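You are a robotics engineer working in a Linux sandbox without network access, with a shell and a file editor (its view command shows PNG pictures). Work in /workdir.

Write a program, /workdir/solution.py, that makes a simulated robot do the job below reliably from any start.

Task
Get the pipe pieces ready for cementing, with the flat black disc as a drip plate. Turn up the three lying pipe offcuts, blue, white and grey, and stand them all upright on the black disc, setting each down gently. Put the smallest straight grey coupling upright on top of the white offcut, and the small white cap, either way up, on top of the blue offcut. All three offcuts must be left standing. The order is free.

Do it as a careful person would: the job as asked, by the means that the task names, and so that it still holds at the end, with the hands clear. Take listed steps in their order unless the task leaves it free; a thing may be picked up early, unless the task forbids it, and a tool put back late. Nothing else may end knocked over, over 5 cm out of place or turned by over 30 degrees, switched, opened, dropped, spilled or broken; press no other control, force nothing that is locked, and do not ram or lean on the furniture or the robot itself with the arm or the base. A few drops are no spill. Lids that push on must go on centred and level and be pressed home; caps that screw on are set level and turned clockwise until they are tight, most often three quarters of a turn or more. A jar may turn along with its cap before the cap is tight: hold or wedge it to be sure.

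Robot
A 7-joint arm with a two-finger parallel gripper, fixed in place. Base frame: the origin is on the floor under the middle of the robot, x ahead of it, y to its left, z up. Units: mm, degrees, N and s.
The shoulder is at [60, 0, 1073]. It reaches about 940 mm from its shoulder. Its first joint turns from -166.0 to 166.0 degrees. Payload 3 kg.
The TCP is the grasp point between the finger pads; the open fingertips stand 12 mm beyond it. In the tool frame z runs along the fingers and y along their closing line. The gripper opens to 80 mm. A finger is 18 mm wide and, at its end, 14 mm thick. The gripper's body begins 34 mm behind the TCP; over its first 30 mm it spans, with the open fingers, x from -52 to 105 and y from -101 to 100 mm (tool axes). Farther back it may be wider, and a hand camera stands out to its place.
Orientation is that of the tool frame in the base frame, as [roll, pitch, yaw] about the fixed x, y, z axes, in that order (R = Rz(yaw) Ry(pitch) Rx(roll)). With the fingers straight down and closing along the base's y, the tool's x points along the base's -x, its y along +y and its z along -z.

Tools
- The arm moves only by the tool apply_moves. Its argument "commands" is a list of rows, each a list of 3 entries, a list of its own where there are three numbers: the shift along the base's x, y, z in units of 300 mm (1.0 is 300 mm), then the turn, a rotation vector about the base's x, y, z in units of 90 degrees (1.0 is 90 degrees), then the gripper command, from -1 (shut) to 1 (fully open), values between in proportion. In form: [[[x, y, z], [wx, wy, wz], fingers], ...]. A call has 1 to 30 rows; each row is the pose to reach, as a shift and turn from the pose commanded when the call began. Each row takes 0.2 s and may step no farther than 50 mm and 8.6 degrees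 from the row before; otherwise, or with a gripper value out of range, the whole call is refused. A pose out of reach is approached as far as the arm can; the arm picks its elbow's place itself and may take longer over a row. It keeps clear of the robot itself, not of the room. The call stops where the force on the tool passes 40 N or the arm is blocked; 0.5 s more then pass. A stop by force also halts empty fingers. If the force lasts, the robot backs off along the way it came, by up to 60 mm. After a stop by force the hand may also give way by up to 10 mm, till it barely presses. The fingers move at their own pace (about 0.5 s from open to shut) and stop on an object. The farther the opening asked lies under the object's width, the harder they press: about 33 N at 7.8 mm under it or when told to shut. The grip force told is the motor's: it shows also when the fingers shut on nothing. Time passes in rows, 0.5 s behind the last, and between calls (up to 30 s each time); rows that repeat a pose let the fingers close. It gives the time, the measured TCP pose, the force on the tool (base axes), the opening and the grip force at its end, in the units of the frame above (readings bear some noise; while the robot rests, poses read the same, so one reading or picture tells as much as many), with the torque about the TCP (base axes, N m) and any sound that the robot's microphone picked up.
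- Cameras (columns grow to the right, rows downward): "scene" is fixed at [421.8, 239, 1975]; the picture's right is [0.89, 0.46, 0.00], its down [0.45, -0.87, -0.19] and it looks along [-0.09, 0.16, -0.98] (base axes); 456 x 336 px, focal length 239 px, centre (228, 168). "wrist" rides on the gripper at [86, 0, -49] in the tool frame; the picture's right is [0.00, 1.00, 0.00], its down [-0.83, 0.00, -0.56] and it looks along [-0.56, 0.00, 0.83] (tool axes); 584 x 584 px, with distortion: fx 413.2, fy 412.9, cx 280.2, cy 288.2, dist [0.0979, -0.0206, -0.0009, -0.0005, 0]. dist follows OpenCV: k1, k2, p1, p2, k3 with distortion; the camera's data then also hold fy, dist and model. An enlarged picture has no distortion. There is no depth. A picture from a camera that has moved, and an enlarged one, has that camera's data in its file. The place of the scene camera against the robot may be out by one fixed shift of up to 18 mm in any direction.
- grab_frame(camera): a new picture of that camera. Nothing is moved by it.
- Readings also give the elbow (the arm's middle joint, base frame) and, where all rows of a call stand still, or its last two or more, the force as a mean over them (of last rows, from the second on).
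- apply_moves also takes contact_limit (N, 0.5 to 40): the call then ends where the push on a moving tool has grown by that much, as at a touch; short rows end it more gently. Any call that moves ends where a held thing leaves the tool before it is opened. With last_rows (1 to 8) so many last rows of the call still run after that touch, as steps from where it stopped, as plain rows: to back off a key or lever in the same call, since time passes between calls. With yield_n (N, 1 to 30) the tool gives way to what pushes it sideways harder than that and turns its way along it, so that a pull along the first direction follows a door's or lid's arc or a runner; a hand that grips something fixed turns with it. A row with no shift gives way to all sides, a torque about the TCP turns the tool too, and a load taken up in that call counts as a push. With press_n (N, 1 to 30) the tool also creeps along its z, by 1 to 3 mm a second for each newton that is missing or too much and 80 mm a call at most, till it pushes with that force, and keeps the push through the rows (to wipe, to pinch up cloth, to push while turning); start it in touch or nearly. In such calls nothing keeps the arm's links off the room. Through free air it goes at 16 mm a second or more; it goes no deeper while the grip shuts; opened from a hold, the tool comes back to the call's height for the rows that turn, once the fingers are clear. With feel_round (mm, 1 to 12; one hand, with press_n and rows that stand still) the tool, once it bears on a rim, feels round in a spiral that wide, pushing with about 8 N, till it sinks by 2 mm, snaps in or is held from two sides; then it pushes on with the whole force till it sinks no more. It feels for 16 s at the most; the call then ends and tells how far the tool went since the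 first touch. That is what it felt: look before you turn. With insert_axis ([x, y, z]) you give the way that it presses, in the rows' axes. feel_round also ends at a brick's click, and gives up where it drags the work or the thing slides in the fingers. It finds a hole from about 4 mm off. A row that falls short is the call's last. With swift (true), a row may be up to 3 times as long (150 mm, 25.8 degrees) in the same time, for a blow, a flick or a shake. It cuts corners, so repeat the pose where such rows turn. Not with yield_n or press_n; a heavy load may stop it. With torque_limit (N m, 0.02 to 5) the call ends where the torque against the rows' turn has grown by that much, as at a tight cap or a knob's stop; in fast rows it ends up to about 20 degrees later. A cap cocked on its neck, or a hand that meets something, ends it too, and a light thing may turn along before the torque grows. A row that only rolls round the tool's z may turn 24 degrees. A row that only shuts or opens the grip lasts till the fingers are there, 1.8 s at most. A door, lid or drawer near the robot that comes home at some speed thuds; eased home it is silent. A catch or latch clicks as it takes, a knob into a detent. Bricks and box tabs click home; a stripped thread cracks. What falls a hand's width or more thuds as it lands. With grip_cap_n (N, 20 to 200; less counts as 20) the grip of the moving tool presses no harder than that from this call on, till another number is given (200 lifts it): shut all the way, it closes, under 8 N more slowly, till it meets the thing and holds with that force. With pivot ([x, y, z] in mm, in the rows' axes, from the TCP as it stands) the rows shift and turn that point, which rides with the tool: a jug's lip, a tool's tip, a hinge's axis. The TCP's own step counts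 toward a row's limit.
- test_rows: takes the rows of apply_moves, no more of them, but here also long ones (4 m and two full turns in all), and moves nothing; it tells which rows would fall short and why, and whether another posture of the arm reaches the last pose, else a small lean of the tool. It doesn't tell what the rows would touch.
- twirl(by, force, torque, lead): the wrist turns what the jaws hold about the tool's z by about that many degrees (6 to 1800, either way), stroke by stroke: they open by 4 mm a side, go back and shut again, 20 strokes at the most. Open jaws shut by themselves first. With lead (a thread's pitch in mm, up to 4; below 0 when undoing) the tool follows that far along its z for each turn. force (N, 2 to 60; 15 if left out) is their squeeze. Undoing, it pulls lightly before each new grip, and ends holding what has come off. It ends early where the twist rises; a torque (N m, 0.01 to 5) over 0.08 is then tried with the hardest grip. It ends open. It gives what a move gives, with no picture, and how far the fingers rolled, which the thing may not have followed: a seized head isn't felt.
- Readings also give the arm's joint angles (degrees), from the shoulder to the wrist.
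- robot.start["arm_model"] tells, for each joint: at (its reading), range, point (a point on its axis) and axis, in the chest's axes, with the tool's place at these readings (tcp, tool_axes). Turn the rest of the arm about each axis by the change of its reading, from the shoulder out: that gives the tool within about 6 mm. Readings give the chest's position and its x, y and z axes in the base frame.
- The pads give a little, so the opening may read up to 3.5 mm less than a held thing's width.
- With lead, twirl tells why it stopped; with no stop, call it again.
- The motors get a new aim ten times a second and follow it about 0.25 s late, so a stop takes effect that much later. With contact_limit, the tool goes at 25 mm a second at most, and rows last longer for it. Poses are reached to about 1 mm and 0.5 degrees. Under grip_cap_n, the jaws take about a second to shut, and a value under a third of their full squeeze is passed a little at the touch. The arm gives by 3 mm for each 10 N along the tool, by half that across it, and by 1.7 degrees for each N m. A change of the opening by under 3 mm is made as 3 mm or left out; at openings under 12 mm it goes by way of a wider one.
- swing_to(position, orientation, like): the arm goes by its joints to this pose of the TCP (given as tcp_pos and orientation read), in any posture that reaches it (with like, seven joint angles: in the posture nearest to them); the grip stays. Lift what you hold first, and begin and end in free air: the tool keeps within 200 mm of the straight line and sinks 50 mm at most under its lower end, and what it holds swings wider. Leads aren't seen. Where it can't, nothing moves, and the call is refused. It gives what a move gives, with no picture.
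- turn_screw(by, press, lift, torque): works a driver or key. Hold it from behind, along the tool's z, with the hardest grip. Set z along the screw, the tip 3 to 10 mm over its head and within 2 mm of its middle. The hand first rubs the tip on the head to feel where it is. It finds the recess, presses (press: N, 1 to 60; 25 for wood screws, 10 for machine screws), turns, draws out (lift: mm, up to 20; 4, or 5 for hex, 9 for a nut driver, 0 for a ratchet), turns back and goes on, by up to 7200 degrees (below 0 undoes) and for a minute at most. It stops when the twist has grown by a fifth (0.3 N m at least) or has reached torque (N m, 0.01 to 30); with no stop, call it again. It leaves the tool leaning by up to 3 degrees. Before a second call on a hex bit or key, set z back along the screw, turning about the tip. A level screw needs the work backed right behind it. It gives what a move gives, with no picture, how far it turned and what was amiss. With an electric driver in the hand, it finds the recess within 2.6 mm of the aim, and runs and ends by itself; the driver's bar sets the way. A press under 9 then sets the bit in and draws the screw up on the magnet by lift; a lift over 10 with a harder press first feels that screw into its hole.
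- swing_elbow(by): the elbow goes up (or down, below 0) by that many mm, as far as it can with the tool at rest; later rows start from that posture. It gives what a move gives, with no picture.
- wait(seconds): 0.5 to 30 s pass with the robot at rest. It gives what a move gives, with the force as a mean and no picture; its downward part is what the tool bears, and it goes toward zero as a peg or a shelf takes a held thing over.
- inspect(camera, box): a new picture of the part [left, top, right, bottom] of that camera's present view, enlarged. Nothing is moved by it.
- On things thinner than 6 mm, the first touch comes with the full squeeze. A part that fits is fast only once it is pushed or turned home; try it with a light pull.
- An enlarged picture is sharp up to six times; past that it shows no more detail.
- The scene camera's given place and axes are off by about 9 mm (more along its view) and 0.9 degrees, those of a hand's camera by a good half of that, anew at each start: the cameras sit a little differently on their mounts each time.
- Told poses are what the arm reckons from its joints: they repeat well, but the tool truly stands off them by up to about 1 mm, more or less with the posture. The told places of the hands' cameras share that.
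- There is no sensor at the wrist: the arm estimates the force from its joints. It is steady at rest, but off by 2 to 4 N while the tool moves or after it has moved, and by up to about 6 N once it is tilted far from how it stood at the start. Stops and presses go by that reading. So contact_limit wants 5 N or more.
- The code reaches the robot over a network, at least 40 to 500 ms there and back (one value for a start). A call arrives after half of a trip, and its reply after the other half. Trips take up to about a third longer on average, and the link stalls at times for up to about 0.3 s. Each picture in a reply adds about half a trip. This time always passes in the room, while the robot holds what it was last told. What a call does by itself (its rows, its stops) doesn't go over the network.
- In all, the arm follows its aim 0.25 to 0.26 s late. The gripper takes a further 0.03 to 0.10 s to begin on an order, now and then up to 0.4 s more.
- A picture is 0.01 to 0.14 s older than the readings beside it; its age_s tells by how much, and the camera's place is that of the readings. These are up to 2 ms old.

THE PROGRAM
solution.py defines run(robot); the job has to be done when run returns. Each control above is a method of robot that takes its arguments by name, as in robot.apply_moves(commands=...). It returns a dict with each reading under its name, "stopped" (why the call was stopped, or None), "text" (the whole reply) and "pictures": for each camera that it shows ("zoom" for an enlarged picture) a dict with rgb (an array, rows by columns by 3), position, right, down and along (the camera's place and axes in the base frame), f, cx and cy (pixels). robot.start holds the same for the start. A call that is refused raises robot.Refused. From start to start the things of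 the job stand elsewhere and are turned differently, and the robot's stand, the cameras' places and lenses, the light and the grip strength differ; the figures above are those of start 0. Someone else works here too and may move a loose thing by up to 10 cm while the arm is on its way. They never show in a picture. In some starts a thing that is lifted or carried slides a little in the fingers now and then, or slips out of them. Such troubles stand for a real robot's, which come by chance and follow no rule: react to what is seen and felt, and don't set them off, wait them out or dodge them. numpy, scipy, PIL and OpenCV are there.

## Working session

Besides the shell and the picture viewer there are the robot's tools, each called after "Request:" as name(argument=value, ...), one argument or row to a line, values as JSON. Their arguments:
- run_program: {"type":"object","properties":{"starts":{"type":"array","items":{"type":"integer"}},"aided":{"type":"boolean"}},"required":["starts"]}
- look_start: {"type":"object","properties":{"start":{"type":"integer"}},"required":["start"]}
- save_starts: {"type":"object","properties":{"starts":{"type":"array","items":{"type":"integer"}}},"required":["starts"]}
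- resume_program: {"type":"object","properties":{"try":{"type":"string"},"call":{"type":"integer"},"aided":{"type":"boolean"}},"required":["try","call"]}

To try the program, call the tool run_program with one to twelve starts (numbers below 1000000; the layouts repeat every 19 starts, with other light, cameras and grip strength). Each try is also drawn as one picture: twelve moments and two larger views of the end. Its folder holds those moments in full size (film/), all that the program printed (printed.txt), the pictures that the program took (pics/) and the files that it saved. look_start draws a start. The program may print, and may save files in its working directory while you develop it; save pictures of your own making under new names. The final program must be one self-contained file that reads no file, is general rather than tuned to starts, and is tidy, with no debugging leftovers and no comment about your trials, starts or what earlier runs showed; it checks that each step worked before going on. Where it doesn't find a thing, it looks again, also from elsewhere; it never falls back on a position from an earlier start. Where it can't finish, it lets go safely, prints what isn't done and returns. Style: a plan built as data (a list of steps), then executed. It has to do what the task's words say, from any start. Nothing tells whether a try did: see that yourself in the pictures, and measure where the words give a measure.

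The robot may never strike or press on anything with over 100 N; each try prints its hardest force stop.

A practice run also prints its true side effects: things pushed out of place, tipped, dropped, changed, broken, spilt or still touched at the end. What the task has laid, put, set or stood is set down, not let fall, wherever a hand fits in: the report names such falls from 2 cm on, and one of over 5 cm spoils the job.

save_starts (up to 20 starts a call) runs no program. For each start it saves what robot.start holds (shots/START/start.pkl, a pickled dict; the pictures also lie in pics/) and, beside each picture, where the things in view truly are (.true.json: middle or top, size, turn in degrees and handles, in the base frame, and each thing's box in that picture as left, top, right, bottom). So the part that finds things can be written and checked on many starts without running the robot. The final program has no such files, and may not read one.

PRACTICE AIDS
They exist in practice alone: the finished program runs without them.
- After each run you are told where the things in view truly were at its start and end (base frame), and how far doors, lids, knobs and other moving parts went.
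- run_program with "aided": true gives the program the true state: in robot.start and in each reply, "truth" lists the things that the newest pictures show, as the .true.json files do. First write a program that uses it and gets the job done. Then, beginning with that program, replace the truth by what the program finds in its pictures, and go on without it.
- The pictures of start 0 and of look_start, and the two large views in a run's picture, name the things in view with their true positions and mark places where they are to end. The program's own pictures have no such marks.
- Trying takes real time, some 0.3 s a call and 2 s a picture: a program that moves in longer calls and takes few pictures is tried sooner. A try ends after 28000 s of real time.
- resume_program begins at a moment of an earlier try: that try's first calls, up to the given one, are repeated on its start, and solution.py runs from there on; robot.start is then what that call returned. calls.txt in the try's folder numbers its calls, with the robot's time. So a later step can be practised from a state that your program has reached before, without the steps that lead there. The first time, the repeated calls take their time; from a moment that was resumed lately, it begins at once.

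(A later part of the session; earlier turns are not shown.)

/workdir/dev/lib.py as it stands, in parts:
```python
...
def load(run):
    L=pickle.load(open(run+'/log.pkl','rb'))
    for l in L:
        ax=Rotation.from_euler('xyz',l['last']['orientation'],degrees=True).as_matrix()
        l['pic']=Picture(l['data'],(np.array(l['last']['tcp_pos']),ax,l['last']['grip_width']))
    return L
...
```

```bash
cd /workdir/dev; cat p5_hand.py p6_job.py aided.py; cat lib.py sheet.py t_search.py
```

```text
# --------------------------------------------------------------------------- moving the hand

class Hand:
    """The robot's hand: where it is, what it holds, and the calls that move it."""

    def __init__(self, robot):
        self.robot = robot
        self.opening = FULL_OPENING
        self.held = None
        self.mount = np.zeros(6)
        joints = robot.start["joint angles"]
        self.pose = np.r_[0, 0, 0, joints[0] - joints[6], 0]
        self.read(robot.start, self.pose)

    def read(self, reply, aim):
        self.origin = np.array(reply["tcp_pos"], float)
        self.axes = Rotation.from_euler("xyz", reply["orientation"], degrees=True).as_matrix()
        self.width = reply["grip_width"]
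        azimuth = nearest_turn(bearing(self.axes[:, 1]) - 90, (self.pose[3] + aim[3]) / 2)
        tilt = np.degrees(np.arctan2(-self.axes[2, 0], -self.axes[2, 2]))
        self.pose = np.r_[self.origin, azimuth, tilt]

    @property
    def shape(self):
        return hand_shape(self.opening if self.held is None else self.width, self.held)

    def rows(self, poses):
        turns = Rotation.from_matrix(tool_axes(poses) @ self.axes.T).as_rotvec(degrees=True)
        for before, turn in zip(turns, turns[1:]):
            if np.linalg.norm(turn - before) > 180:         # past half a turn: keep going the same way
                turn -= 360 * unit(turn)
        fingers = 2 * self.opening / FULL_OPENING - 1
        return [[((pose[:3] - self.origin) / 300).tolist(), (turn / 90).tolist(), fingers]
                for pose, turn in zip(poses, turns)]

    def send(self, rows, aim, **limits):
        """Run rows; tells why they stopped, if they did, and notices a lost load."""
        reply = self.robot.apply_moves(commands=rows, **limits)
        self.read(reply, aim)
        if self.held is not None and self.width < 2 * self.held.kind.radius - 8:
            kind, self.held = self.held.kind, None
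            raise Trouble(f"the {kind.name} is no longer in the fingers")
        return reply["stopped"]

    def can_follow(self, path):
        poses = sampled(path, 400.0, 40.0)[1:]
        return len(poses) > 30 or "would fall short" not in self.robot.test_rows(commands=self.rows(poses))

    def follow(self, path, pace=1.0):
        """Go along a path, easing in and out of each leg."""
        pace *= 1.0 if self.held is None else 0.7
        stops = sampled([self.pose, *path[1:]], 800 * pace, 140 * pace)
        for a, b in zip(stops, stops[1:]):
            steps = stretch(a, b, 36 * pace, 6.5 * pace)
            if steps < 0.02 and len(stops) > 2:
                continue
            count = int(steps) + 3
            speed = np.minimum(np.minimum(np.arange(count), np.arange(count)[::-1]) + 1, 3)
            parts = np.cumsum(speed) / speed.sum()
            stopped = self.send(self.rows(a + np.outer(parts, b - a)), b)
            if stopped or stretch(self.pose, b, 6.0, 3.0) > 1:
                raise Trouble(f"the arm did not get through ({stopped or 'out of reach'})")

    def settle_at(self, pose):
        """A short, slow move, repeated till the pose is met closely."""
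        for _ in range(2):
            if stretch(self.pose, pose, 1.0, 0.8) < 1:
                break
            self.follow([self.pose, pose], 0.5)

    def feel_toward(self, pose, limit, step):
        """Go straight to the pose, but stop at a touch; tells whether there was one."""
        count = min(int(stretch(self.pose, pose, step, 1.0)) + 1, 30)
        poses = np.linspace(self.pose, pose, count + 1)[1:]
        return bool(self.send(self.rows(poses), pose, contact_limit=limit))

    def set_fingers(self, opening):
        if opening != self.opening:
            self.opening = opening
            self.send([[[0, 0, 0], [0, 0, 0], 2 * opening / FULL_OPENING - 1]] * 2, self.pose)

    def picture(self):
        self.read(self.robot.wait(seconds=0.5), self.pose)
        data = self.robot.grab_frame(camera="wrist")["pictures"]["wrist"]
        picture = Picture(data, (self.origin, self.axes, self.width))
        picture.correct(self.mount)
        return picture


# --------------------------------------------------------------------------- doing the job

class Job:
    def __init__(self, robot):
        self.hand = Hand(robot)
        first = [Picture(data) for data in robot.start["pictures"].values()]
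        self.room = Room(replace(find_bench(first), doubt=60.0))
        self.planner = Planner(Arm(robot.start), self.room)

    # ---- moving and looking

    def travel(self, goals):
        """Go to the first of these poses that there is a way to."""
        for goal in goals[self.planner.gap(goals, self.hand.shape) > 0][:6]:
            for path in itertools.islice(self.planner.routes(self.hand.pose, goal, self.hand.shape), 4):
                if self.hand.can_follow(path):
                    self.hand.follow(path)
                    return goal
        raise Trouble("found no clear way")

    def look_at(self, target, distance, azimuth=None):
        self.hand.set_fingers(FULL_OPENING)
        self.travel(self.planner.viewpoints(target, distance, self.hand.shape, self.hand.pose, azimuth))
        return self.hand.picture()

    # ---- choosing how to take a thing and where to put it

    def places_on_base(self, step):
        """Where the thing's middle may go, and how far each place is from the one wished for."""
        base = self.room.tubes[step.base]
        turns = np.arange(-180.0, 180.0, 15.0) if any(step.spot) else np.zeros(1)
        ahead = bearing(base.centre - self.planner.arm.shoulder) + turns
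        feet = base.top + step.spot[0] * heading(ahead) + step.spot[1] * heading(ahead + 90)
        free = self.free_around(feet + 12 * UP, step.thing, step.base) > (40 if any(step.spot) else 0)
        return feet[free] + UP * step.thing.length / 2, np.abs(turns[free]) / 15

    def places_on_bench(self, tube):
        """Free places on the bench near the thing, to put it down and take it anew."""
        bench = self.room.bench
        feet = bench.point(np.arange(100.0, 340, 45)[:, None], np.arange(-540.0, 541, 45)).reshape(-1, 3)
        free = self.free_around(feet + 3 * UP, tube.kind) - tube.kind.length / 2
        reach = np.linalg.norm((feet - self.planner.arm.shoulder)[:, :2], axis=1)
        cost = (np.linalg.norm((feet - tube.centre)[:, :2], axis=1) / 200 + np.abs(reach - 600) / 200
                + np.maximum(90 - free, 0) / 15)
        best = ranked(np.where(free > 40, cost, np.inf))[:12]
        return feet[best] + UP * (tube.kind.length / 2 if tube.upright else tube.kind.radius * FLAT), cost[best]

    def free_around(self, points, *ignored):
        """Distance from the points to the tray and to the other things."""
        free = [tube.distance(points) for kind, tube in self.room.tubes.items() if kind not in ignored]
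        if self.room.tray is not None:
            free.append(self.room.tray.beyond(points, TRAY_OUTSIDE))
        return np.min(free + [np.full(len(points), np.inf)], axis=0)

    def ways_to_place(self, held, places, upright):
        """(middle, azimuth) pairs for setting the held thing down, the best first."""
        centres, costs = places
        ways = [(centre, azimuth, cost) for centre, cost in zip(centres, costs)
                for azimuth in self.planner.azimuths(centre)]
        if not ways:
            return []
        centres, azimuths, costs = map(np.array, zip(*ways))
        poses = place_poses(held, centres, azimuths, upright)
        costs = costs + self.planner.rate(standoff(poses), poses, hand_shape(release_opening(held.kind)))
        return [(centres[i], azimuths[i]) for i in ranked(costs)]

    def choose_move(self, step):
        """A grip, poses to pick the thing in, and whether it can go to its base in that grip."""
        tube = self.room.tubes[step.thing]
        if not tube.upright:
            leans = (42, 46, 38, 52, 58, -60), (90, 75, 60)
        elif step.base == DISC:
            leans = (35, 45, -35, 20), (0, -20, 20, -40)
        else:
            leans = (-38, -30, -45, -15, 8, 0), (8, 0, 16, -15, -30)
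        for direct, choices in zip((True, False), leans):
            for grip in grips(tube.kind, choices):
                poses = pick_poses(tube, grip, self.planner.azimuths(tube.centre, 7.5))
                cost = self.planner.rate(poses + (0, 0, HOVER, 0, 0), poses, hand_shape(grip.opening))
                poses = poses[ranked(cost + np.abs(poses[:, 3] - self.hand.pose[3]) / 1000)]
                if len(poses):
                    held = as_held(tube, grip, poses[0, :3], tool_axes(poses[0]))
                    places = self.places_on_base(step) if direct else self.places_on_bench(tube)
                    del self.room.tubes[step.thing]
                    ways = self.ways_to_place(held, places, direct or tube.upright)
                    self.room.tubes[step.thing] = tube
                    if ways:
                        return grip, poses, direct
        raise Trouble(f"found no way to take the {tube.kind.name}")

    # ---- picking and placing

    def pick(self, kind, grip, poses):
        hand, planned = self.hand, self.room.tubes[kind]
        hand.set_fingers(grip.opening)
        hover = self.travel(poses + (0, 0, HOVER, 0, 0))
        tube = self.locate_in(hand.picture(), kind)
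        if apart(tube.centre, planned.centre) > 8 or abs(tube.axis @ planned.axis) < 0.99:
            raise Trouble(f"the {kind.name} has been moved")
        poses = pick_poses(tube, grip, hover[3] + np.array([-20.0, 0.0, 20.0]))
        pose = poses[np.abs(poses[:, 3] - hover[3]).argmin()]
        hand.settle_at(shifted(pose, 0.7 * HOVER * UP))
        if hand.feel_toward(pose, 10, 5.0):
            raise Trouble(f"the fingers met something over the {kind.name}")
        hand.settle_at(pose)
        held = as_held(tube, grip, hand.origin, hand.axes)
        hand.set_fingers(0.0)
        if abs(hand.width - 2 * kind.radius + 1.5) > 3.5:
            raise Trouble(f"the fingers did not close on the {kind.name}")
        hand.held = held
        del self.room.tubes[kind]
        hand.follow([hand.pose, shifted(pose, 25 * UP)], 0.6)

    def set_down(self, places, upright, base=None):
        hand, kind = self.hand, self.hand.held.kind
        self.measure_load(hand.picture())
        ways = self.ways_to_place(hand.held, places, upright)
        if not ways:
            raise Trouble(f"found no place for the {kind.name}")
        goals = standoff(place_poses(hand.held, *map(np.array, zip(*ways)), upright))
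        goal = self.travel(goals)
        centre, azimuth = ways[np.abs(goals - goal).sum(1).argmin()]
        picture = hand.picture()
        self.measure_load(picture)
        if base is not None:
            before = self.room.tubes[base]
            centre = centre + self.locate_in(picture, base).centre - before.centre
        pose = place_poses(hand.held, [centre], [azimuth], upright)[0]
        hand.settle_at(shifted(pose, 12 * UP))
        self.measure_load(hand.picture())
        pose = place_poses(hand.held, [centre], [azimuth], upright)[0]
        hand.settle_at(shifted(pose, 5 * UP))
        touched = hand.feel_toward(shifted(pose, -4 * UP), 5, 0.8)
        print("   touch", touched, (hand.pose - pose).round(1))
        held = hand.held.in_base(hand.origin, hand.axes)
        self.room.tubes[kind] = Tube(kind, centre, UP if upright else unit(held.axis * (1, 1, 0)))
        hand.held = None
        hand.set_fingers(release_opening(kind))
        hand.follow([hand.pose, standoff(hand.pose)], 0.5)
        self.locate_in(hand.picture(), kind)


def release_opening(kind):
    return 2 * kind.radius + 13.0


import pickle, time
KINDS={(32,100):WHITE,(32,80):GREY,(32,130):BLUE,(34,16):CAP,(28,39):COUPLING,(33,46):MIDDLE_COUPLING,(40,56):LARGE_COUPLING,(150,6):DISC}
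CALLS=open('moves.txt','w',buffering=1)
class Spy:
    def __init__(s,robot): s.r=robot; s.start=robot.start; s.Refused=robot.Refused; s.truth={}; s.note(robot.start); s.log=[]; s.tag=''
    def note(s,r):
        for t in r.get('truth',[]):
            k='size' in t and KINDS.get((int(t['size'][0]),int(t['size'][2])))
            if k: s.truth[k.name]=t
            if t['name']=='parts tray': s.truth['tray']=t
    def __getattr__(s,n):
        def f(**k):
            r=getattr(s.r,n)(**k); s.note(r)
            if n=='grab_frame': s.log.append(dict(data=r['pictures']['wrist'],last=s.last,truth=dict(s.truth),held=s.job.hand.held and (s.job.hand.held.kind.name,s.job.hand.held.centre,s.job.hand.held.axis),tag=s.tag))
            elif n=='test_rows':
                if 'would fall short' in r: print('   TEST',r['text'])
            else:
                s.last={a:r[a] for a in ('tcp_pos','orientation','grip_width','joint angles')}
                if n=='apply_moves': print('    ',r['time_s'],len(k['commands']),r['tcp_pos'],r['orientation'],r['force'],r['grip_width'],r['joint angles'],r['stopped'] or '',[ (a,r[a]) for a in r if a not in ('stopped','text','time_s','tcp_pos','orientation','force','ft_torque','grip_width','grip_force','joint angles','elbow',"joints allow a turn about the tool's z of",'chest position','chest axes','truth','pictures')] or '',file=CALLS)
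            return r
        return f
def true_tube(kind,t):
    if t['tilt']<45 or t['tilt']>135: return Tube(kind,np.array(t['centre']),UP)
    return Tube(kind,np.array(t['centre']),heading(np.array(t['yaw']+90.0)))
class AidedJob(Job):
    def locate_in(s,picture,kind):
        t=s.hand.robot.truth[kind.name]; print('   TRUE',kind.name,t['centre'],t['yaw'],t['tilt'],file=CALLS)
        s.room.tubes[kind]=true_tube(kind,t); return s.room.tubes[kind]
    def measure_load(s,picture):
        h=s.hand; t=h.robot.truth[h.held.kind.name]; c=(np.array(t['centre'])-h.origin)@h.axes
        a=np.degrees(np.arccos((h.axes@h.held.axis)[2])); d=c-h.held.centre
        print('   LOAD true-believed',d.round(1),t['tilt'],a.round(1),file=CALLS)
        if np.linalg.norm(d)>2.5: print('   SLID',h.held.kind.name,d.round(1),t['tilt'],a.round(1)); h.held=Tube(h.held.kind,c*(1,0,1),h.held.axis)
def run(robot):
    spy=Spy(robot); job=AidedJob(spy); spy.job=job
    try:
        spy.tag='survey'
        for v in (-420,-140,140,420): job.look_at(job.room.bench.point(250.,float(v)),420.)
        job.room.bench=find_bench([Picture(l['data']) for l in spy.log],job.room.bench); print(job.room.bench)
        for k in KINDS.values():
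            if k.name in spy.truth: job.locate_in(None,k)
        t=spy.truth['tray']; job.room.tray=Tray(np.r_[t['centre'][:2],860.],t['yaw'])
        spy.tag='calib'; c=job.room.tubes[CAP].top; b=bearing(c-job.planner.arm.shoulder)
        for az,d in ((-90,260),(-20,130),(60,150),(150,130)): job.look_at(c,d,b+az)
        for step in PLAN:
            for attempt in range(4):
                try:
                    spy.tag='look '+step.thing.name
                    job.locate_in(job.look_at(job.room.tubes[step.thing].centre,260.),step.thing)
                    t0=time.time(); grip,poses,direct=job.choose_move(step); print(step.thing.name,grip,poses[0].round(),direct,round(time.time()-t0,1))
                    tube=job.room.tubes[step.thing]
                    spy.tag='pick '+step.thing.name
                    job.pick(step.thing,grip,poses)
                    spy.tag='place '+step.thing.name
                    if direct: job.set_down(job.places_on_base(step),True,step.base); break
                    else: job.set_down(job.places_on_bench(tube),tube.upright)
                except Trouble as e:
                    print('TROUBLE',e)
                    if job.hand.held is not None: return
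                    job.hand.set_fingers(50.); job.hand.follow([job.hand.pose,standoff(job.hand.pose)])
                    job.hand.picture()
                    for k in KINDS.values(): job.locate_in(None,k)
        spy.tag='final'; job.look_at(job.room.tubes[DISC].centre+100*UP,220.)
    finally:
        pickle.dump(spy.log,open('log.pkl','wb'))
import pickle,glob,time,sys
for f in sorted(glob.glob('/workdir/dev/p[1-4]_*.py')): exec(open(f).read())
KINDS_BY_NAME={k.name:k for k in (GREY,WHITE,BLUE,CAP,COUPLING,MIDDLE_COUPLING,LARGE_COUPLING,DISC)}
def true_tube(kind,t):
    c=np.array(t['centre'],float)
    if t['tilt']<45 or t['tilt']>135: return Tube(kind,c,UP)
    return Tube(kind,c,heading(np.array(t['yaw']+90.0)))
def load(run):
    L=pickle.load(open(run+'/log.pkl','rb'))
    for l in L:
        ax=Rotation.from_euler('xyz',l['last']['orientation'],degrees=True).as_matrix()
        l['pic']=Picture(l['data'],(np.array(l['last']['tcp_pos']),ax,l['last']['grip_width']))
    return L
def draw(pic,tubes,scale=1):
    im=cv2.resize(pic.data['rgb'][...,::-1].copy(),None,fx=scale,fy=scale,interpolation=cv2.INTER_CUBIC)
    for t in tubes:
        p,w=outline(t.kind,t.centre[None],t.axis[None],pic.origin)
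        for a,b in zip(p[0],w[0]):
            if np.linalg.norm(b)>0:
                u,v=((pic.project(np.array([a-.25*b,a+.25*b]))+.5)*scale-.5)
                cv2.line(im,tuple((u*16).astype(int)),tuple((v*16).astype(int)),(0,255,0),1,cv2.LINE_AA,4)
    return im
def sheet(ims,n=4,size=400,name='pics/sheet.png'):
    ims=[cv2.resize(i,(size,size),interpolation=cv2.INTER_AREA) for i in ims]
    while len(ims)%n: ims.append(np.zeros_like(ims[0]))
    cv2.imwrite(name,np.vstack([np.hstack(ims[i:i+n]) for i in range(0,len(ims),n)]))
np.set_printoptions(precision=2,suppress=True,linewidth=170)
Z=np.zeros(3)
def calibrated(run):
    L=load(run); S=[]
    for l in L:
        if l['tag']!='calib': continue
        p=l['pic']; t=true_tube(CAP,l['truth'][CAP.name])
        f=fit_tube(p,t,[(16*a,Z) for a in np.eye(3)],p.open_view).tube
        S.append((p,(f.centre-p.origin)@p.axes))
    m,c,e=solve_mount(S,868.)
    for l in L: l['pic'].correct(m)
    return L
def truths(l): return {k:true_tube(k,l['truth'][n]) for n,k in KINDS_BY_NAME.items() if n in l['truth']}
import pickle,sys,cv2,numpy as np
L=pickle.load(open(sys.argv[1]+'/log.pkl','rb')); idx=[int(a) for a in sys.argv[2:]]
ims=[]
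for i in idx:
    im=cv2.cvtColor(L[i]['data']['rgb'],cv2.COLOR_RGB2BGR).copy(); im=cv2.resize(im,(400,400),interpolation=cv2.INTER_AREA); cv2.putText(im,f"{i} {L[i]['tag']}",(5,18),0,0.6,(0,255,255),1); ims.append(im)
while len(ims)%4: ims.append(np.zeros_like(ims[0]))
cv2.imwrite('pics/sheet.png',np.vstack([np.hstack(ims[i:i+4]) for i in range(0,len(ims),4)]))
exec(open('dev/lib.py').read())
cal=sys.argv[1]=='cal'
for run in sys.argv[2:]:
    L=calibrated(run) if cal else load(run); print(run)
    S=[l for l in L if l['tag']=='survey']; P=[l['pic'] for l in S]
    tr=S[-1]['truth']['tray']; yaw=(tr['yaw']-3+180)%360; yaw=yaw-360*(yaw>180)
    b=find_bench(P,Bench(yaw,np.array(tr['centre'])@heading(yaw)-240)); room=Room(b)
    t0=time.time(); room.tray=find_tray(P,room); print('  tray',room.tray.centre-tr['centre'],(room.tray.yaw-tr['yaw']+90)%180-90,round(time.time()-t0,1),'front err',b.front-(np.array(tr['centre'])@heading(yaw)-240))
    T=truths(S[-1])
    for i,p in enumerate(P):
        t0=time.time(); out=[]
        for k in KINDS:
            for f in search(p,k,room,p.open_view):
                ok=apart(f.tube.centre,T[k].centre)<15 and f.tube.upright==T[k].upright
                if ok or (f.good and f.share>.6):
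                    near=min(T,key=lambda q:T[q].distance(f.tube.centre))
                    out.append(f"    {'TRUE ' if ok else 'false'} {k.name:18s} up={int(f.tube.upright)} s={f.support:.2f} e={f.ends:.2f} sh={f.share:.2f} "+(f"err {f.tube.centre-T[k].centre}" if ok else f"near {near.name} {T[near].distance(f.tube.centre):.0f}"))
        print('  pic',i,round(time.time()-t0,1)); print('\n'.join(out))
```

View /workdir/start0/pics/000_scene.png

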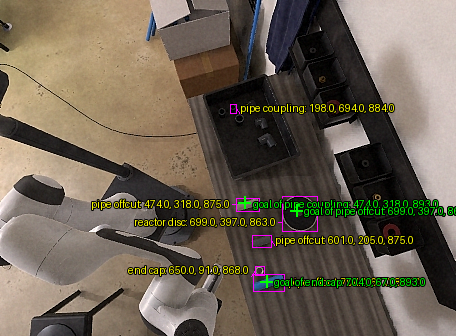

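```bash
cd /workdir; ls runs runs/010_start0 shots | head -120; python dev/sheet.py runs/010_start1 0 1 2 3 4 5 6 7 8 9 10 11; cat runs/010_start1/printed.txt
```

```text
runs:
002_start12
003_start2
007_start12
008_start12
009_start12
010_start0
010_start1
010_start2
010_start3

runs/010_start0:
calls.txt
film
film.png
log.pkl
moves.txt
pics
printed.txt
solution.py

shots:
0
1
10
100
1000
101
102
103
104
105
106
107
108
109
11
110
111
112
113
114
115
116
117
118
119
12
120
121
122
123
124
125
126
127
128
129
13
130
131
132
133
134
135
136
137
138
139
14
15
16
17
18
19
2
21
3
4
40
5
6
7
8
9
Bench(yaw=np.float64(45.400000000000006), front=np.float64(438.0), top=860.0, doubt=0.0)
grey offcut Grip(lean=42, depth=20.0, opening=46.0) [580. 255. 877.  45. -48.] True 0.7
   touch True [-0.2  0.1  1.9  0.1 -0.2]
white offcut Grip(lean=52, depth=20.0, opening=46.0) [459. 375. 877.  45. -38.] True 0.2
   touch True [ 0.2 -0.4  1.9 -0.2  0. ]
blue offcut Grip(lean=46, depth=20.0, opening=46.0) [700. 135. 877.  45. -44.] True 0.2
   touch True [-0.1  0.7  2.1 -0.  -0.1]
smallest coupling Grip(lean=8, depth=11.142857142857142, opening=42.0) [163. 729. 892. 112.   8.] True 0.2
   touch True [0.1 0.4 1.1 0.1 0.2]
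white cap Grip(lean=-38, depth=4.571428571428571, opening=48.0) [518. 403. 877. 221. -38.] True 0.1
TROUBLE the arm did not get through (out of reach)
white cap Grip(lean=-38, depth=4.571428571428571, opening=48.0) [518. 403. 877. 221. -38.] True 0.1
   touch True [ 0.1 -0.4  0.8 -0.2  0.2]
```

View /workdir/pics/sheet.png

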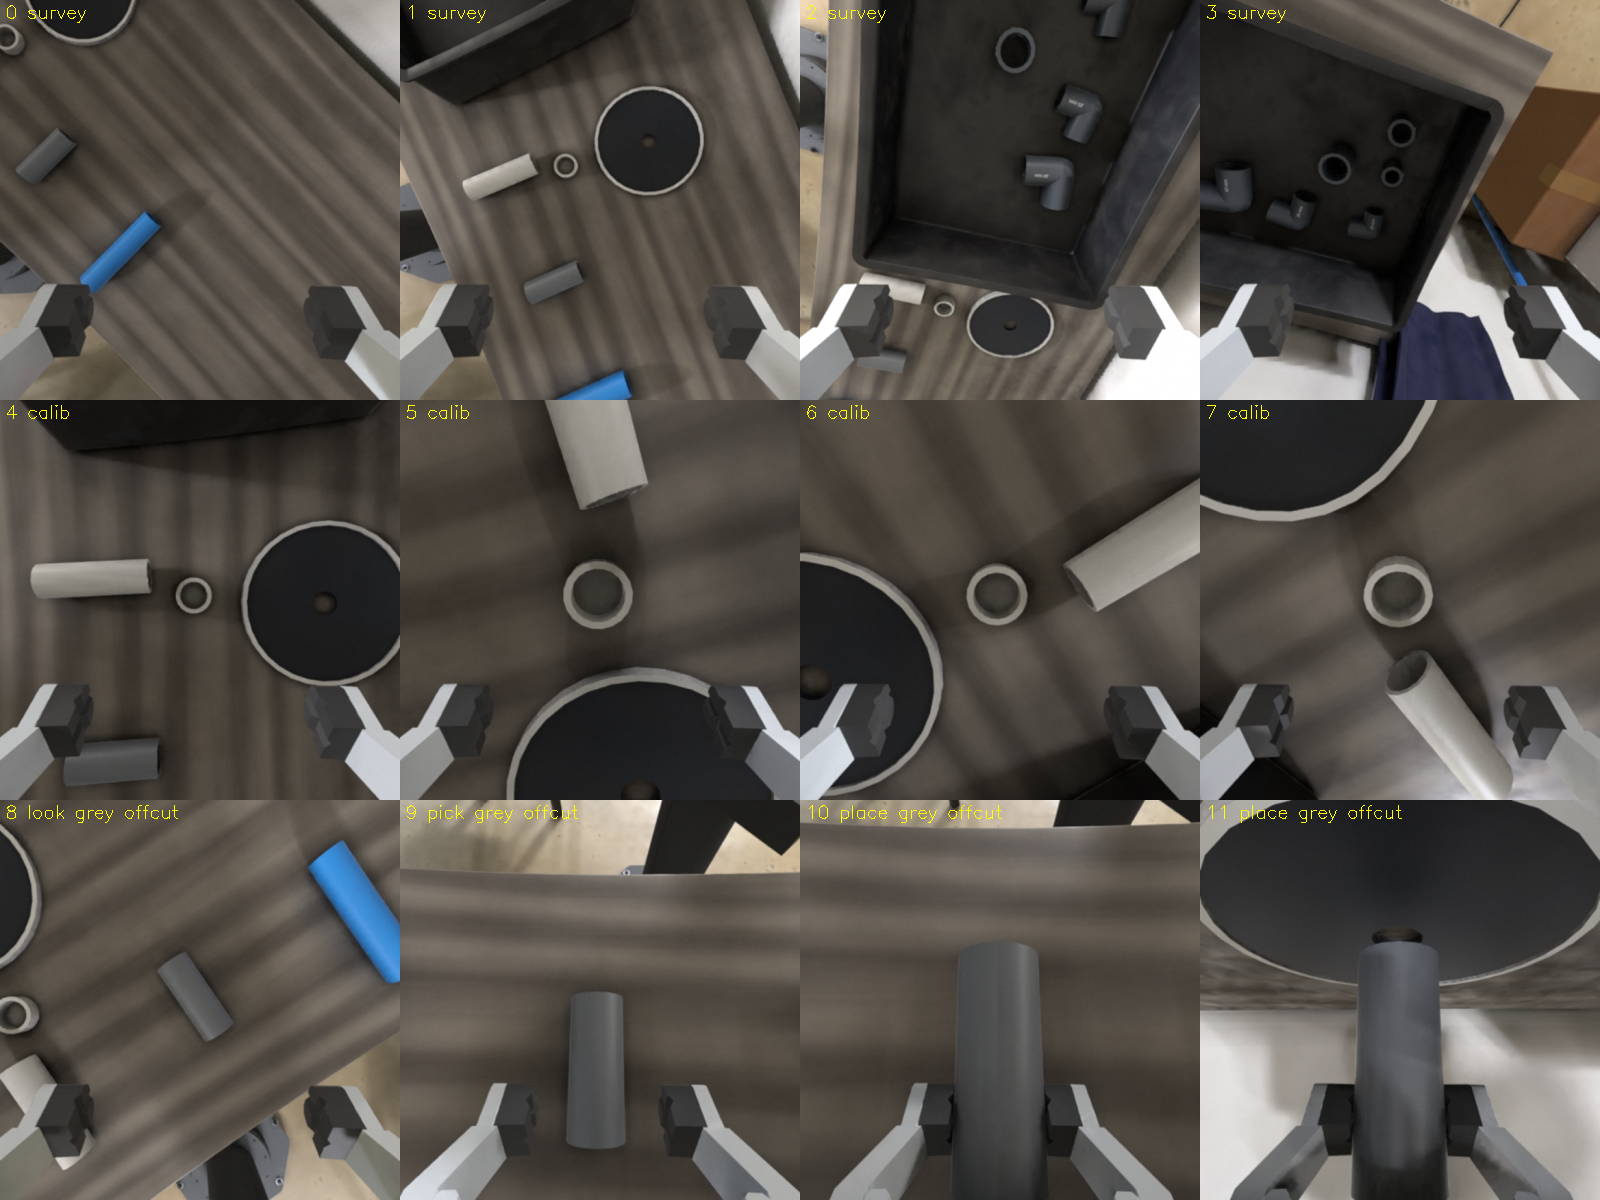

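View /workdir/runs/010_start1/film.png

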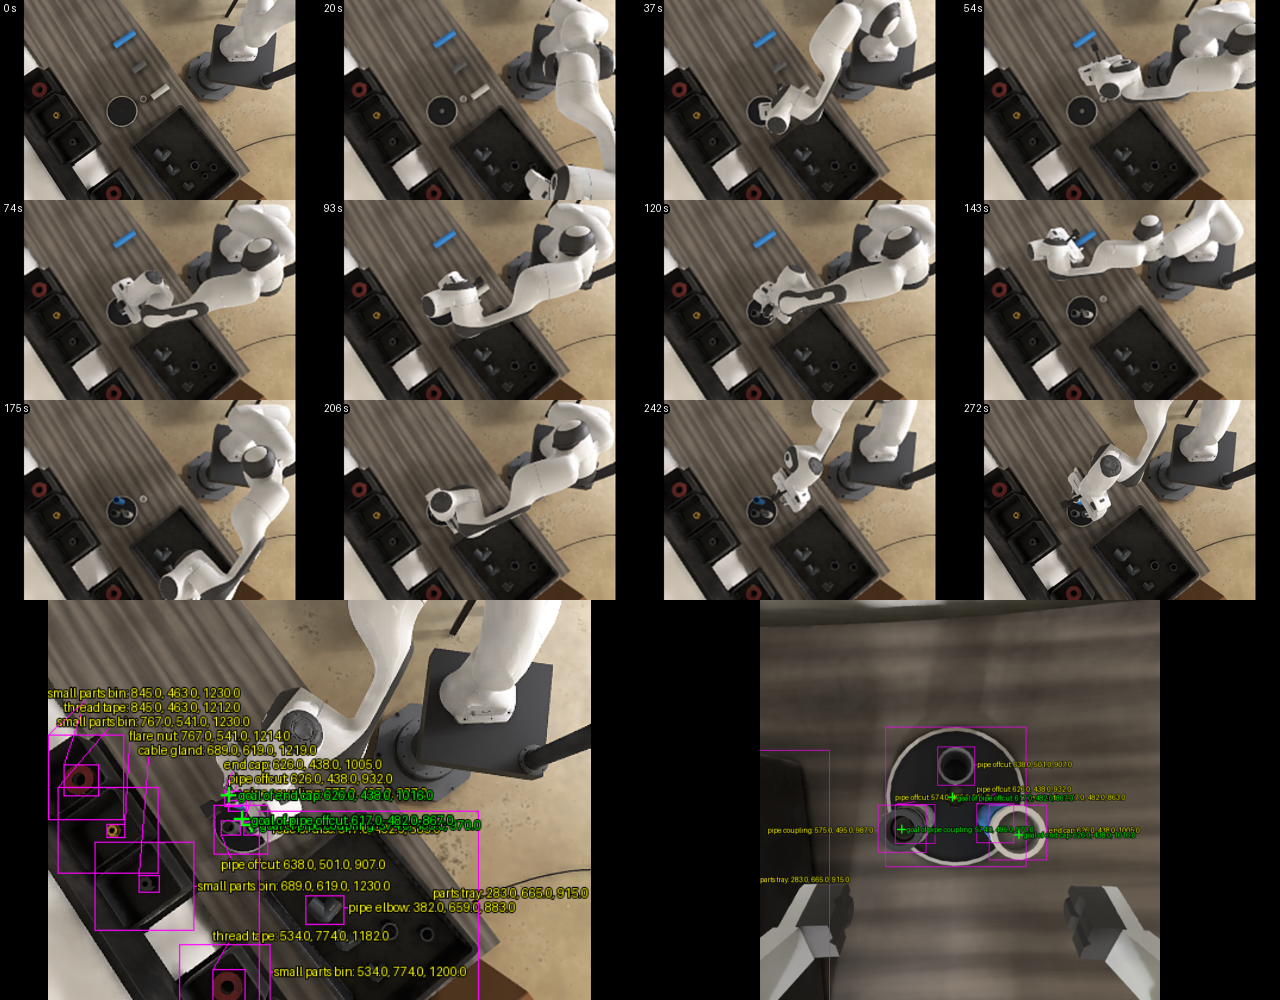

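```bash
cd /workdir; cat dev/t_col.py; cat dev/t_cal.py; python - <<'E'
import pickle
for r in (0,1,2,3):
    L=pickle.load(open(f'runs/010_start{r}/log.pkl','rb'))
    print(r,len(L),{k:(v['tilt']) for k,v in L[-1]['truth'].items()})
E
head -30 runs/010_start1/moves.txt | cut -c1-200
```

```text
exec(open('dev/lib.py').read())
rows=[]
for run in sys.argv[1:]:
    L=calibrated(run)
    bw=np.median([np.median(l['pic'].tones[:400],(0,1)) for l in L if l['tag']=='survey'],0); print(run,' bench',bw)
    for l in L:
        p=l['pic']; T=truths(l)
        for k,t in T.items():
            if l['held'] and l['held'][0]==k.name or k==DISC: continue
            if np.linalg.norm(t.centre-p.origin)>520 or (t.centre-p.origin)@p.axes[:,2]<60: continue
            if np.degrees(np.arccos(unit(p.origin-t.top)[2]))>55: continue
            view=p.view_past([o for o in T.values() if o is not t and o.kind!=DISC and (k==DISC or np.linalg.norm(o.centre-p.origin)<np.linalg.norm(t.centre-p.origin))])
            f=refit(p,t,3,view)
            if f.share<.7 or f.support<.5: continue
            f=f.tube
            if t.upright: pts=f.top+(k.radius+k.bore)/2*heading(np.arange(0,360,15.))
            else: pts=np.linspace(f.foot,f.top,12)[1:-1]+unit(p.origin-f.centre)*k.radius*.9
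            px=p.project(pts); m=sample(view,px)>.5
            if m.sum()<4: continue
            c=np.median(sample(p.tones,px)[m],0)
            rows.append((k.colour,c[0],c[0]-np.median(p.tones[:400,:,0]),c[1]-bw[1],c[1],k.name,l['tag'],run))
for col in ('white','grey','blue'):
    v=np.array([r[1:5] for r in rows if r[0]==col]); print(col,len(v)); print(np.percentile(v,[0,2,10,50,90,98,100],axis=0).T)
print(sorted([(round(float(r[1]),2),)+r[5:] for r in rows if r[0]=='white'])[:6]); print(sorted([(round(float(r[1]),2),)+r[5:] for r in rows if r[0]=='grey'])[-6:])
exec(open('dev/lib.py').read())
Z=np.zeros(3)
for run in sys.argv[1:]:
    L=load(run); print(run); S=[]
    for l in L:
        if l['tag']!='calib': continue
        p=l['pic']; t=true_tube(CAP,l['truth'][CAP.name])
        f,s,sh=fit_tube(p,t,[(16*a,Z) for a in np.eye(3)],p.open_view)
        S.append((p,(f.centre-p.origin)@p.axes))
    m,c,e=solve_mount(S); print('  told cam',m,c-t.centre,round(e,2))
    rel=[p.hand[1].T@p.told_axes for p,_ in S]; print('     rel',[Rotation.from_matrix(r@rel[0].T).as_rotvec(degrees=True) for r in rel[1:]], [p.told_origin-p.hand[0]-p.hand[1]@CAMERA_PLACE for p,_ in S])
    for p,_ in S:
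        p.told_origin=p.hand[0]+p.hand[1]@CAMERA_PLACE
    m,c,e=solve_mount(S); print('  told tcp pos',m,c-t.centre,round(e,2))
    for p,_ in S:
        p.told_axes=p.hand[1]@rel[0]
    m,c,e=solve_mount(S); print('  told tcp all',m,c-t.centre,round(e,2))
0 39 {'white offcut': 178, 'black disc': 0, 'smallest coupling': 2, 'grey offcut': 178, 'blue offcut': 2, 'white cap': 2, 'tray': 0, 'large coupling': 0, 'middle coupling': 0}
1 41 {'white offcut': 178, 'black disc': 0, 'smallest coupling': 2, 'grey offcut': 178, 'blue offcut': 178, 'white cap': 2, 'tray': 0, 'large coupling': 0, 'middle coupling': 0}
2 50 {'white offcut': 178, 'black disc': 0, 'smallest coupling': 0, 'grey offcut': 2, 'blue offcut': 178, 'white cap': 2, 'tray': 0, 'large coupling': 0, 'middle coupling': 0}
3 42 {'white offcut': 178, 'black disc': 0, 'smallest coupling': 0, 'grey offcut': 178, 'blue offcut': 178, 'white cap': 2, 'tray': 0, 'large coupling': 0, 'middle coupling': 0}
     4.8 17 [772.9, 137.5, 1191.9] [179.9, -34.0, 89.0] [-0.1, 0.1, 0.0] 79.9 [-0.7, 31.5, 4.3, 61.5, 31.8, 85.2, 91.7]  
     9.1 10 [590.4, 338.4, 1190.5] [-179.5, -33.9, 111.1] [0.9, 0.7, 0.4] 79.9 [11.0, 10.7, 13.2, 92.0, 32.2, 78.4, 85.8]  
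     14.1 14 [293.0, 622.3, 1179.4] [179.9, -10.1, 151.4] [1.7, -0.9, 0.9] 79.9 [42.7, 21.3, 30.4, 77.8, -0.6, 81.8, 99.9]  
     19.9 17 [140.1, 686.0, 1179.5] [179.8, -10.0, -114.0] [-0.9, 1.7, -0.8] 79.9 [67.6, 46.6, 38.2, 36.3, -22.9, 111.5, 25.0]  
   TRUE white offcut [438.0, 354.0, 875.0] -45.0 90
   TRUE grey offcut [566.0, 241.0, 875.0] -45.0 90
   TRUE blue offcut [668.0, 103.0, 875.0] -45.0 90
   TRUE white cap [518.0, 403.0, 868.0] -21.0 0
   TRUE smallest coupling [163.0, 729.0, 884.0] -136.0 0
   TRUE middle coupling [129.0, 681.0, 887.0] -121.0 0
   TRUE large coupling [220.0, 686.0, 892.0] -131.0 0
   TRUE black disc [617.0, 482.0, 863.0] 40.0 0
     26.5 20 [546.5, 370.7, 1047.6] [179.7, -33.9, 131.6] [0.9, 1.2, 0.0] 79.9 [8.9, 17.5, 21.6, 102.6, 28.6, 70.7, 66.4]  
     31.9 14 [547.9, 418.3, 925.1] [-179.6, -22.0, -153.8] [0.9, -0.4, -0.2] 79.9 [21.4, 41.2, 24.0, 80.9, -9.8, 82.4, 19.9]  
     37.0 14 [511.9, 431.8, 945.3] [179.6, -21.9, -78.2] [1.2, -0.2, 0.4] 79.9 [21.0, 33.0, 33.4, 94.9, -34.9, 76.0, -35.1]  
     42.6 16 [496.1, 398.4, 931.8] [-179.8, -9.9, 11.2] [1.3, 0.4, -0.4] 79.9 [-8.8, 24.1, 53.3, 122.3, -38.8, 40.1, -121.2]  
     46.6 8 [523.9, 233.2, 1046.2] [179.9, -33.8, 10.4] [0.6, -1.9, -0.8] 79.9 [-14.5, -16.7, 43.0, 149.5, 0.8, 10.7, -160.6]  
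   TRUE grey offcut [566.0, 241.0, 875.0] -45.0 90
     49.9 2 [523.9, 233.1, 1046.2] [179.9, -33.8, 10.4] [0.7, -1.8, 0.1] 46.1 [-14.4, -16.7, 43.0, 149.5, 0.8, 10.8, -160.6]  [('mean force', [0.69, -1.82, 0.09])]
     53.5 14 [552.0, 244.8, 993.3] [180.0, -41.1, -62.3] [-0.5, -1.0, 0.1] 46.1 [-68.4, -46.2, 98.1, 122.8, 5.9, 52.5, -89.7]  
     57.0 14 [579.8, 254.1, 942.3] [179.9, -48.2, -134.7] [-1.0, 0.6, 2.4] 46.1 [-112.2, -66.8, 114.1, 68.5, 28.6, 116.2, -41.8]  
   TRUE grey offcut [566.0, 241.0, 875.0] -45.0 90
     59.8 4 [579.7, 254.9, 922.2] [-179.7, -47.8, -135.4] [-0.8, 0.3, 3.4] 46.1 [-112.1, -68.0, 114.8, 69.5, 29.9, 114.3, -40.9]  
     62.5 10 [580.5, 255.1, 877.5] [-179.7, -47.8, -135.4] [1.2, 0.9, 2.7] 46.1 [-112.7, -71.2, 116.7, 69.9, 32.2, 111.1, -39.8]  
     63.7 2 [580.6, 255.3, 877.5] [180.0, -48.0, -135.1] [0.8, -0.4, 4.1] 31.4 [-113.0, -71.3, 116.8, 69.4, 32.1, 111.5, -39.9]  [('mean force', [0.94, -0.11, 4.01])]
     65.2 4 [580.8, 254.5, 902.1] [180.0, -48.0, -135.2] [1.6, 0.8, 1.1] 31.4 [-112.6, -69.6, 115.6, 69.3, 31.0, 113.1, -40.6]  
   LOAD true-believed [0.7 0.2 0. ] 90 90.2
     68.6 3 [580.2, 254.9, 917.1] [180.0, -48.0, -135.1] [2.1, 0.2, 0.8] 31.4 [-112.3, -68.6, 114.9, 69.1, 30.3, 114.3, -41.0]  
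     73.6 22 [604.1, 470.2, 956.6] [-179.7, 42.3, -138.7] [0.1, -1.0, -0.4] 31.4 [-81.6, -51.8, 117.1, 106.0, 98.9, 27.6, -63.2]  
     74.9 3 [603.7, 470.6, 942.7] [-179.7, 42.2, -139.2] [1.4, -1.1, -1.0] 31.4 [-82.2, -53.1, 118.1, 105.5, 100.9, 27.0, -64.0]  
```

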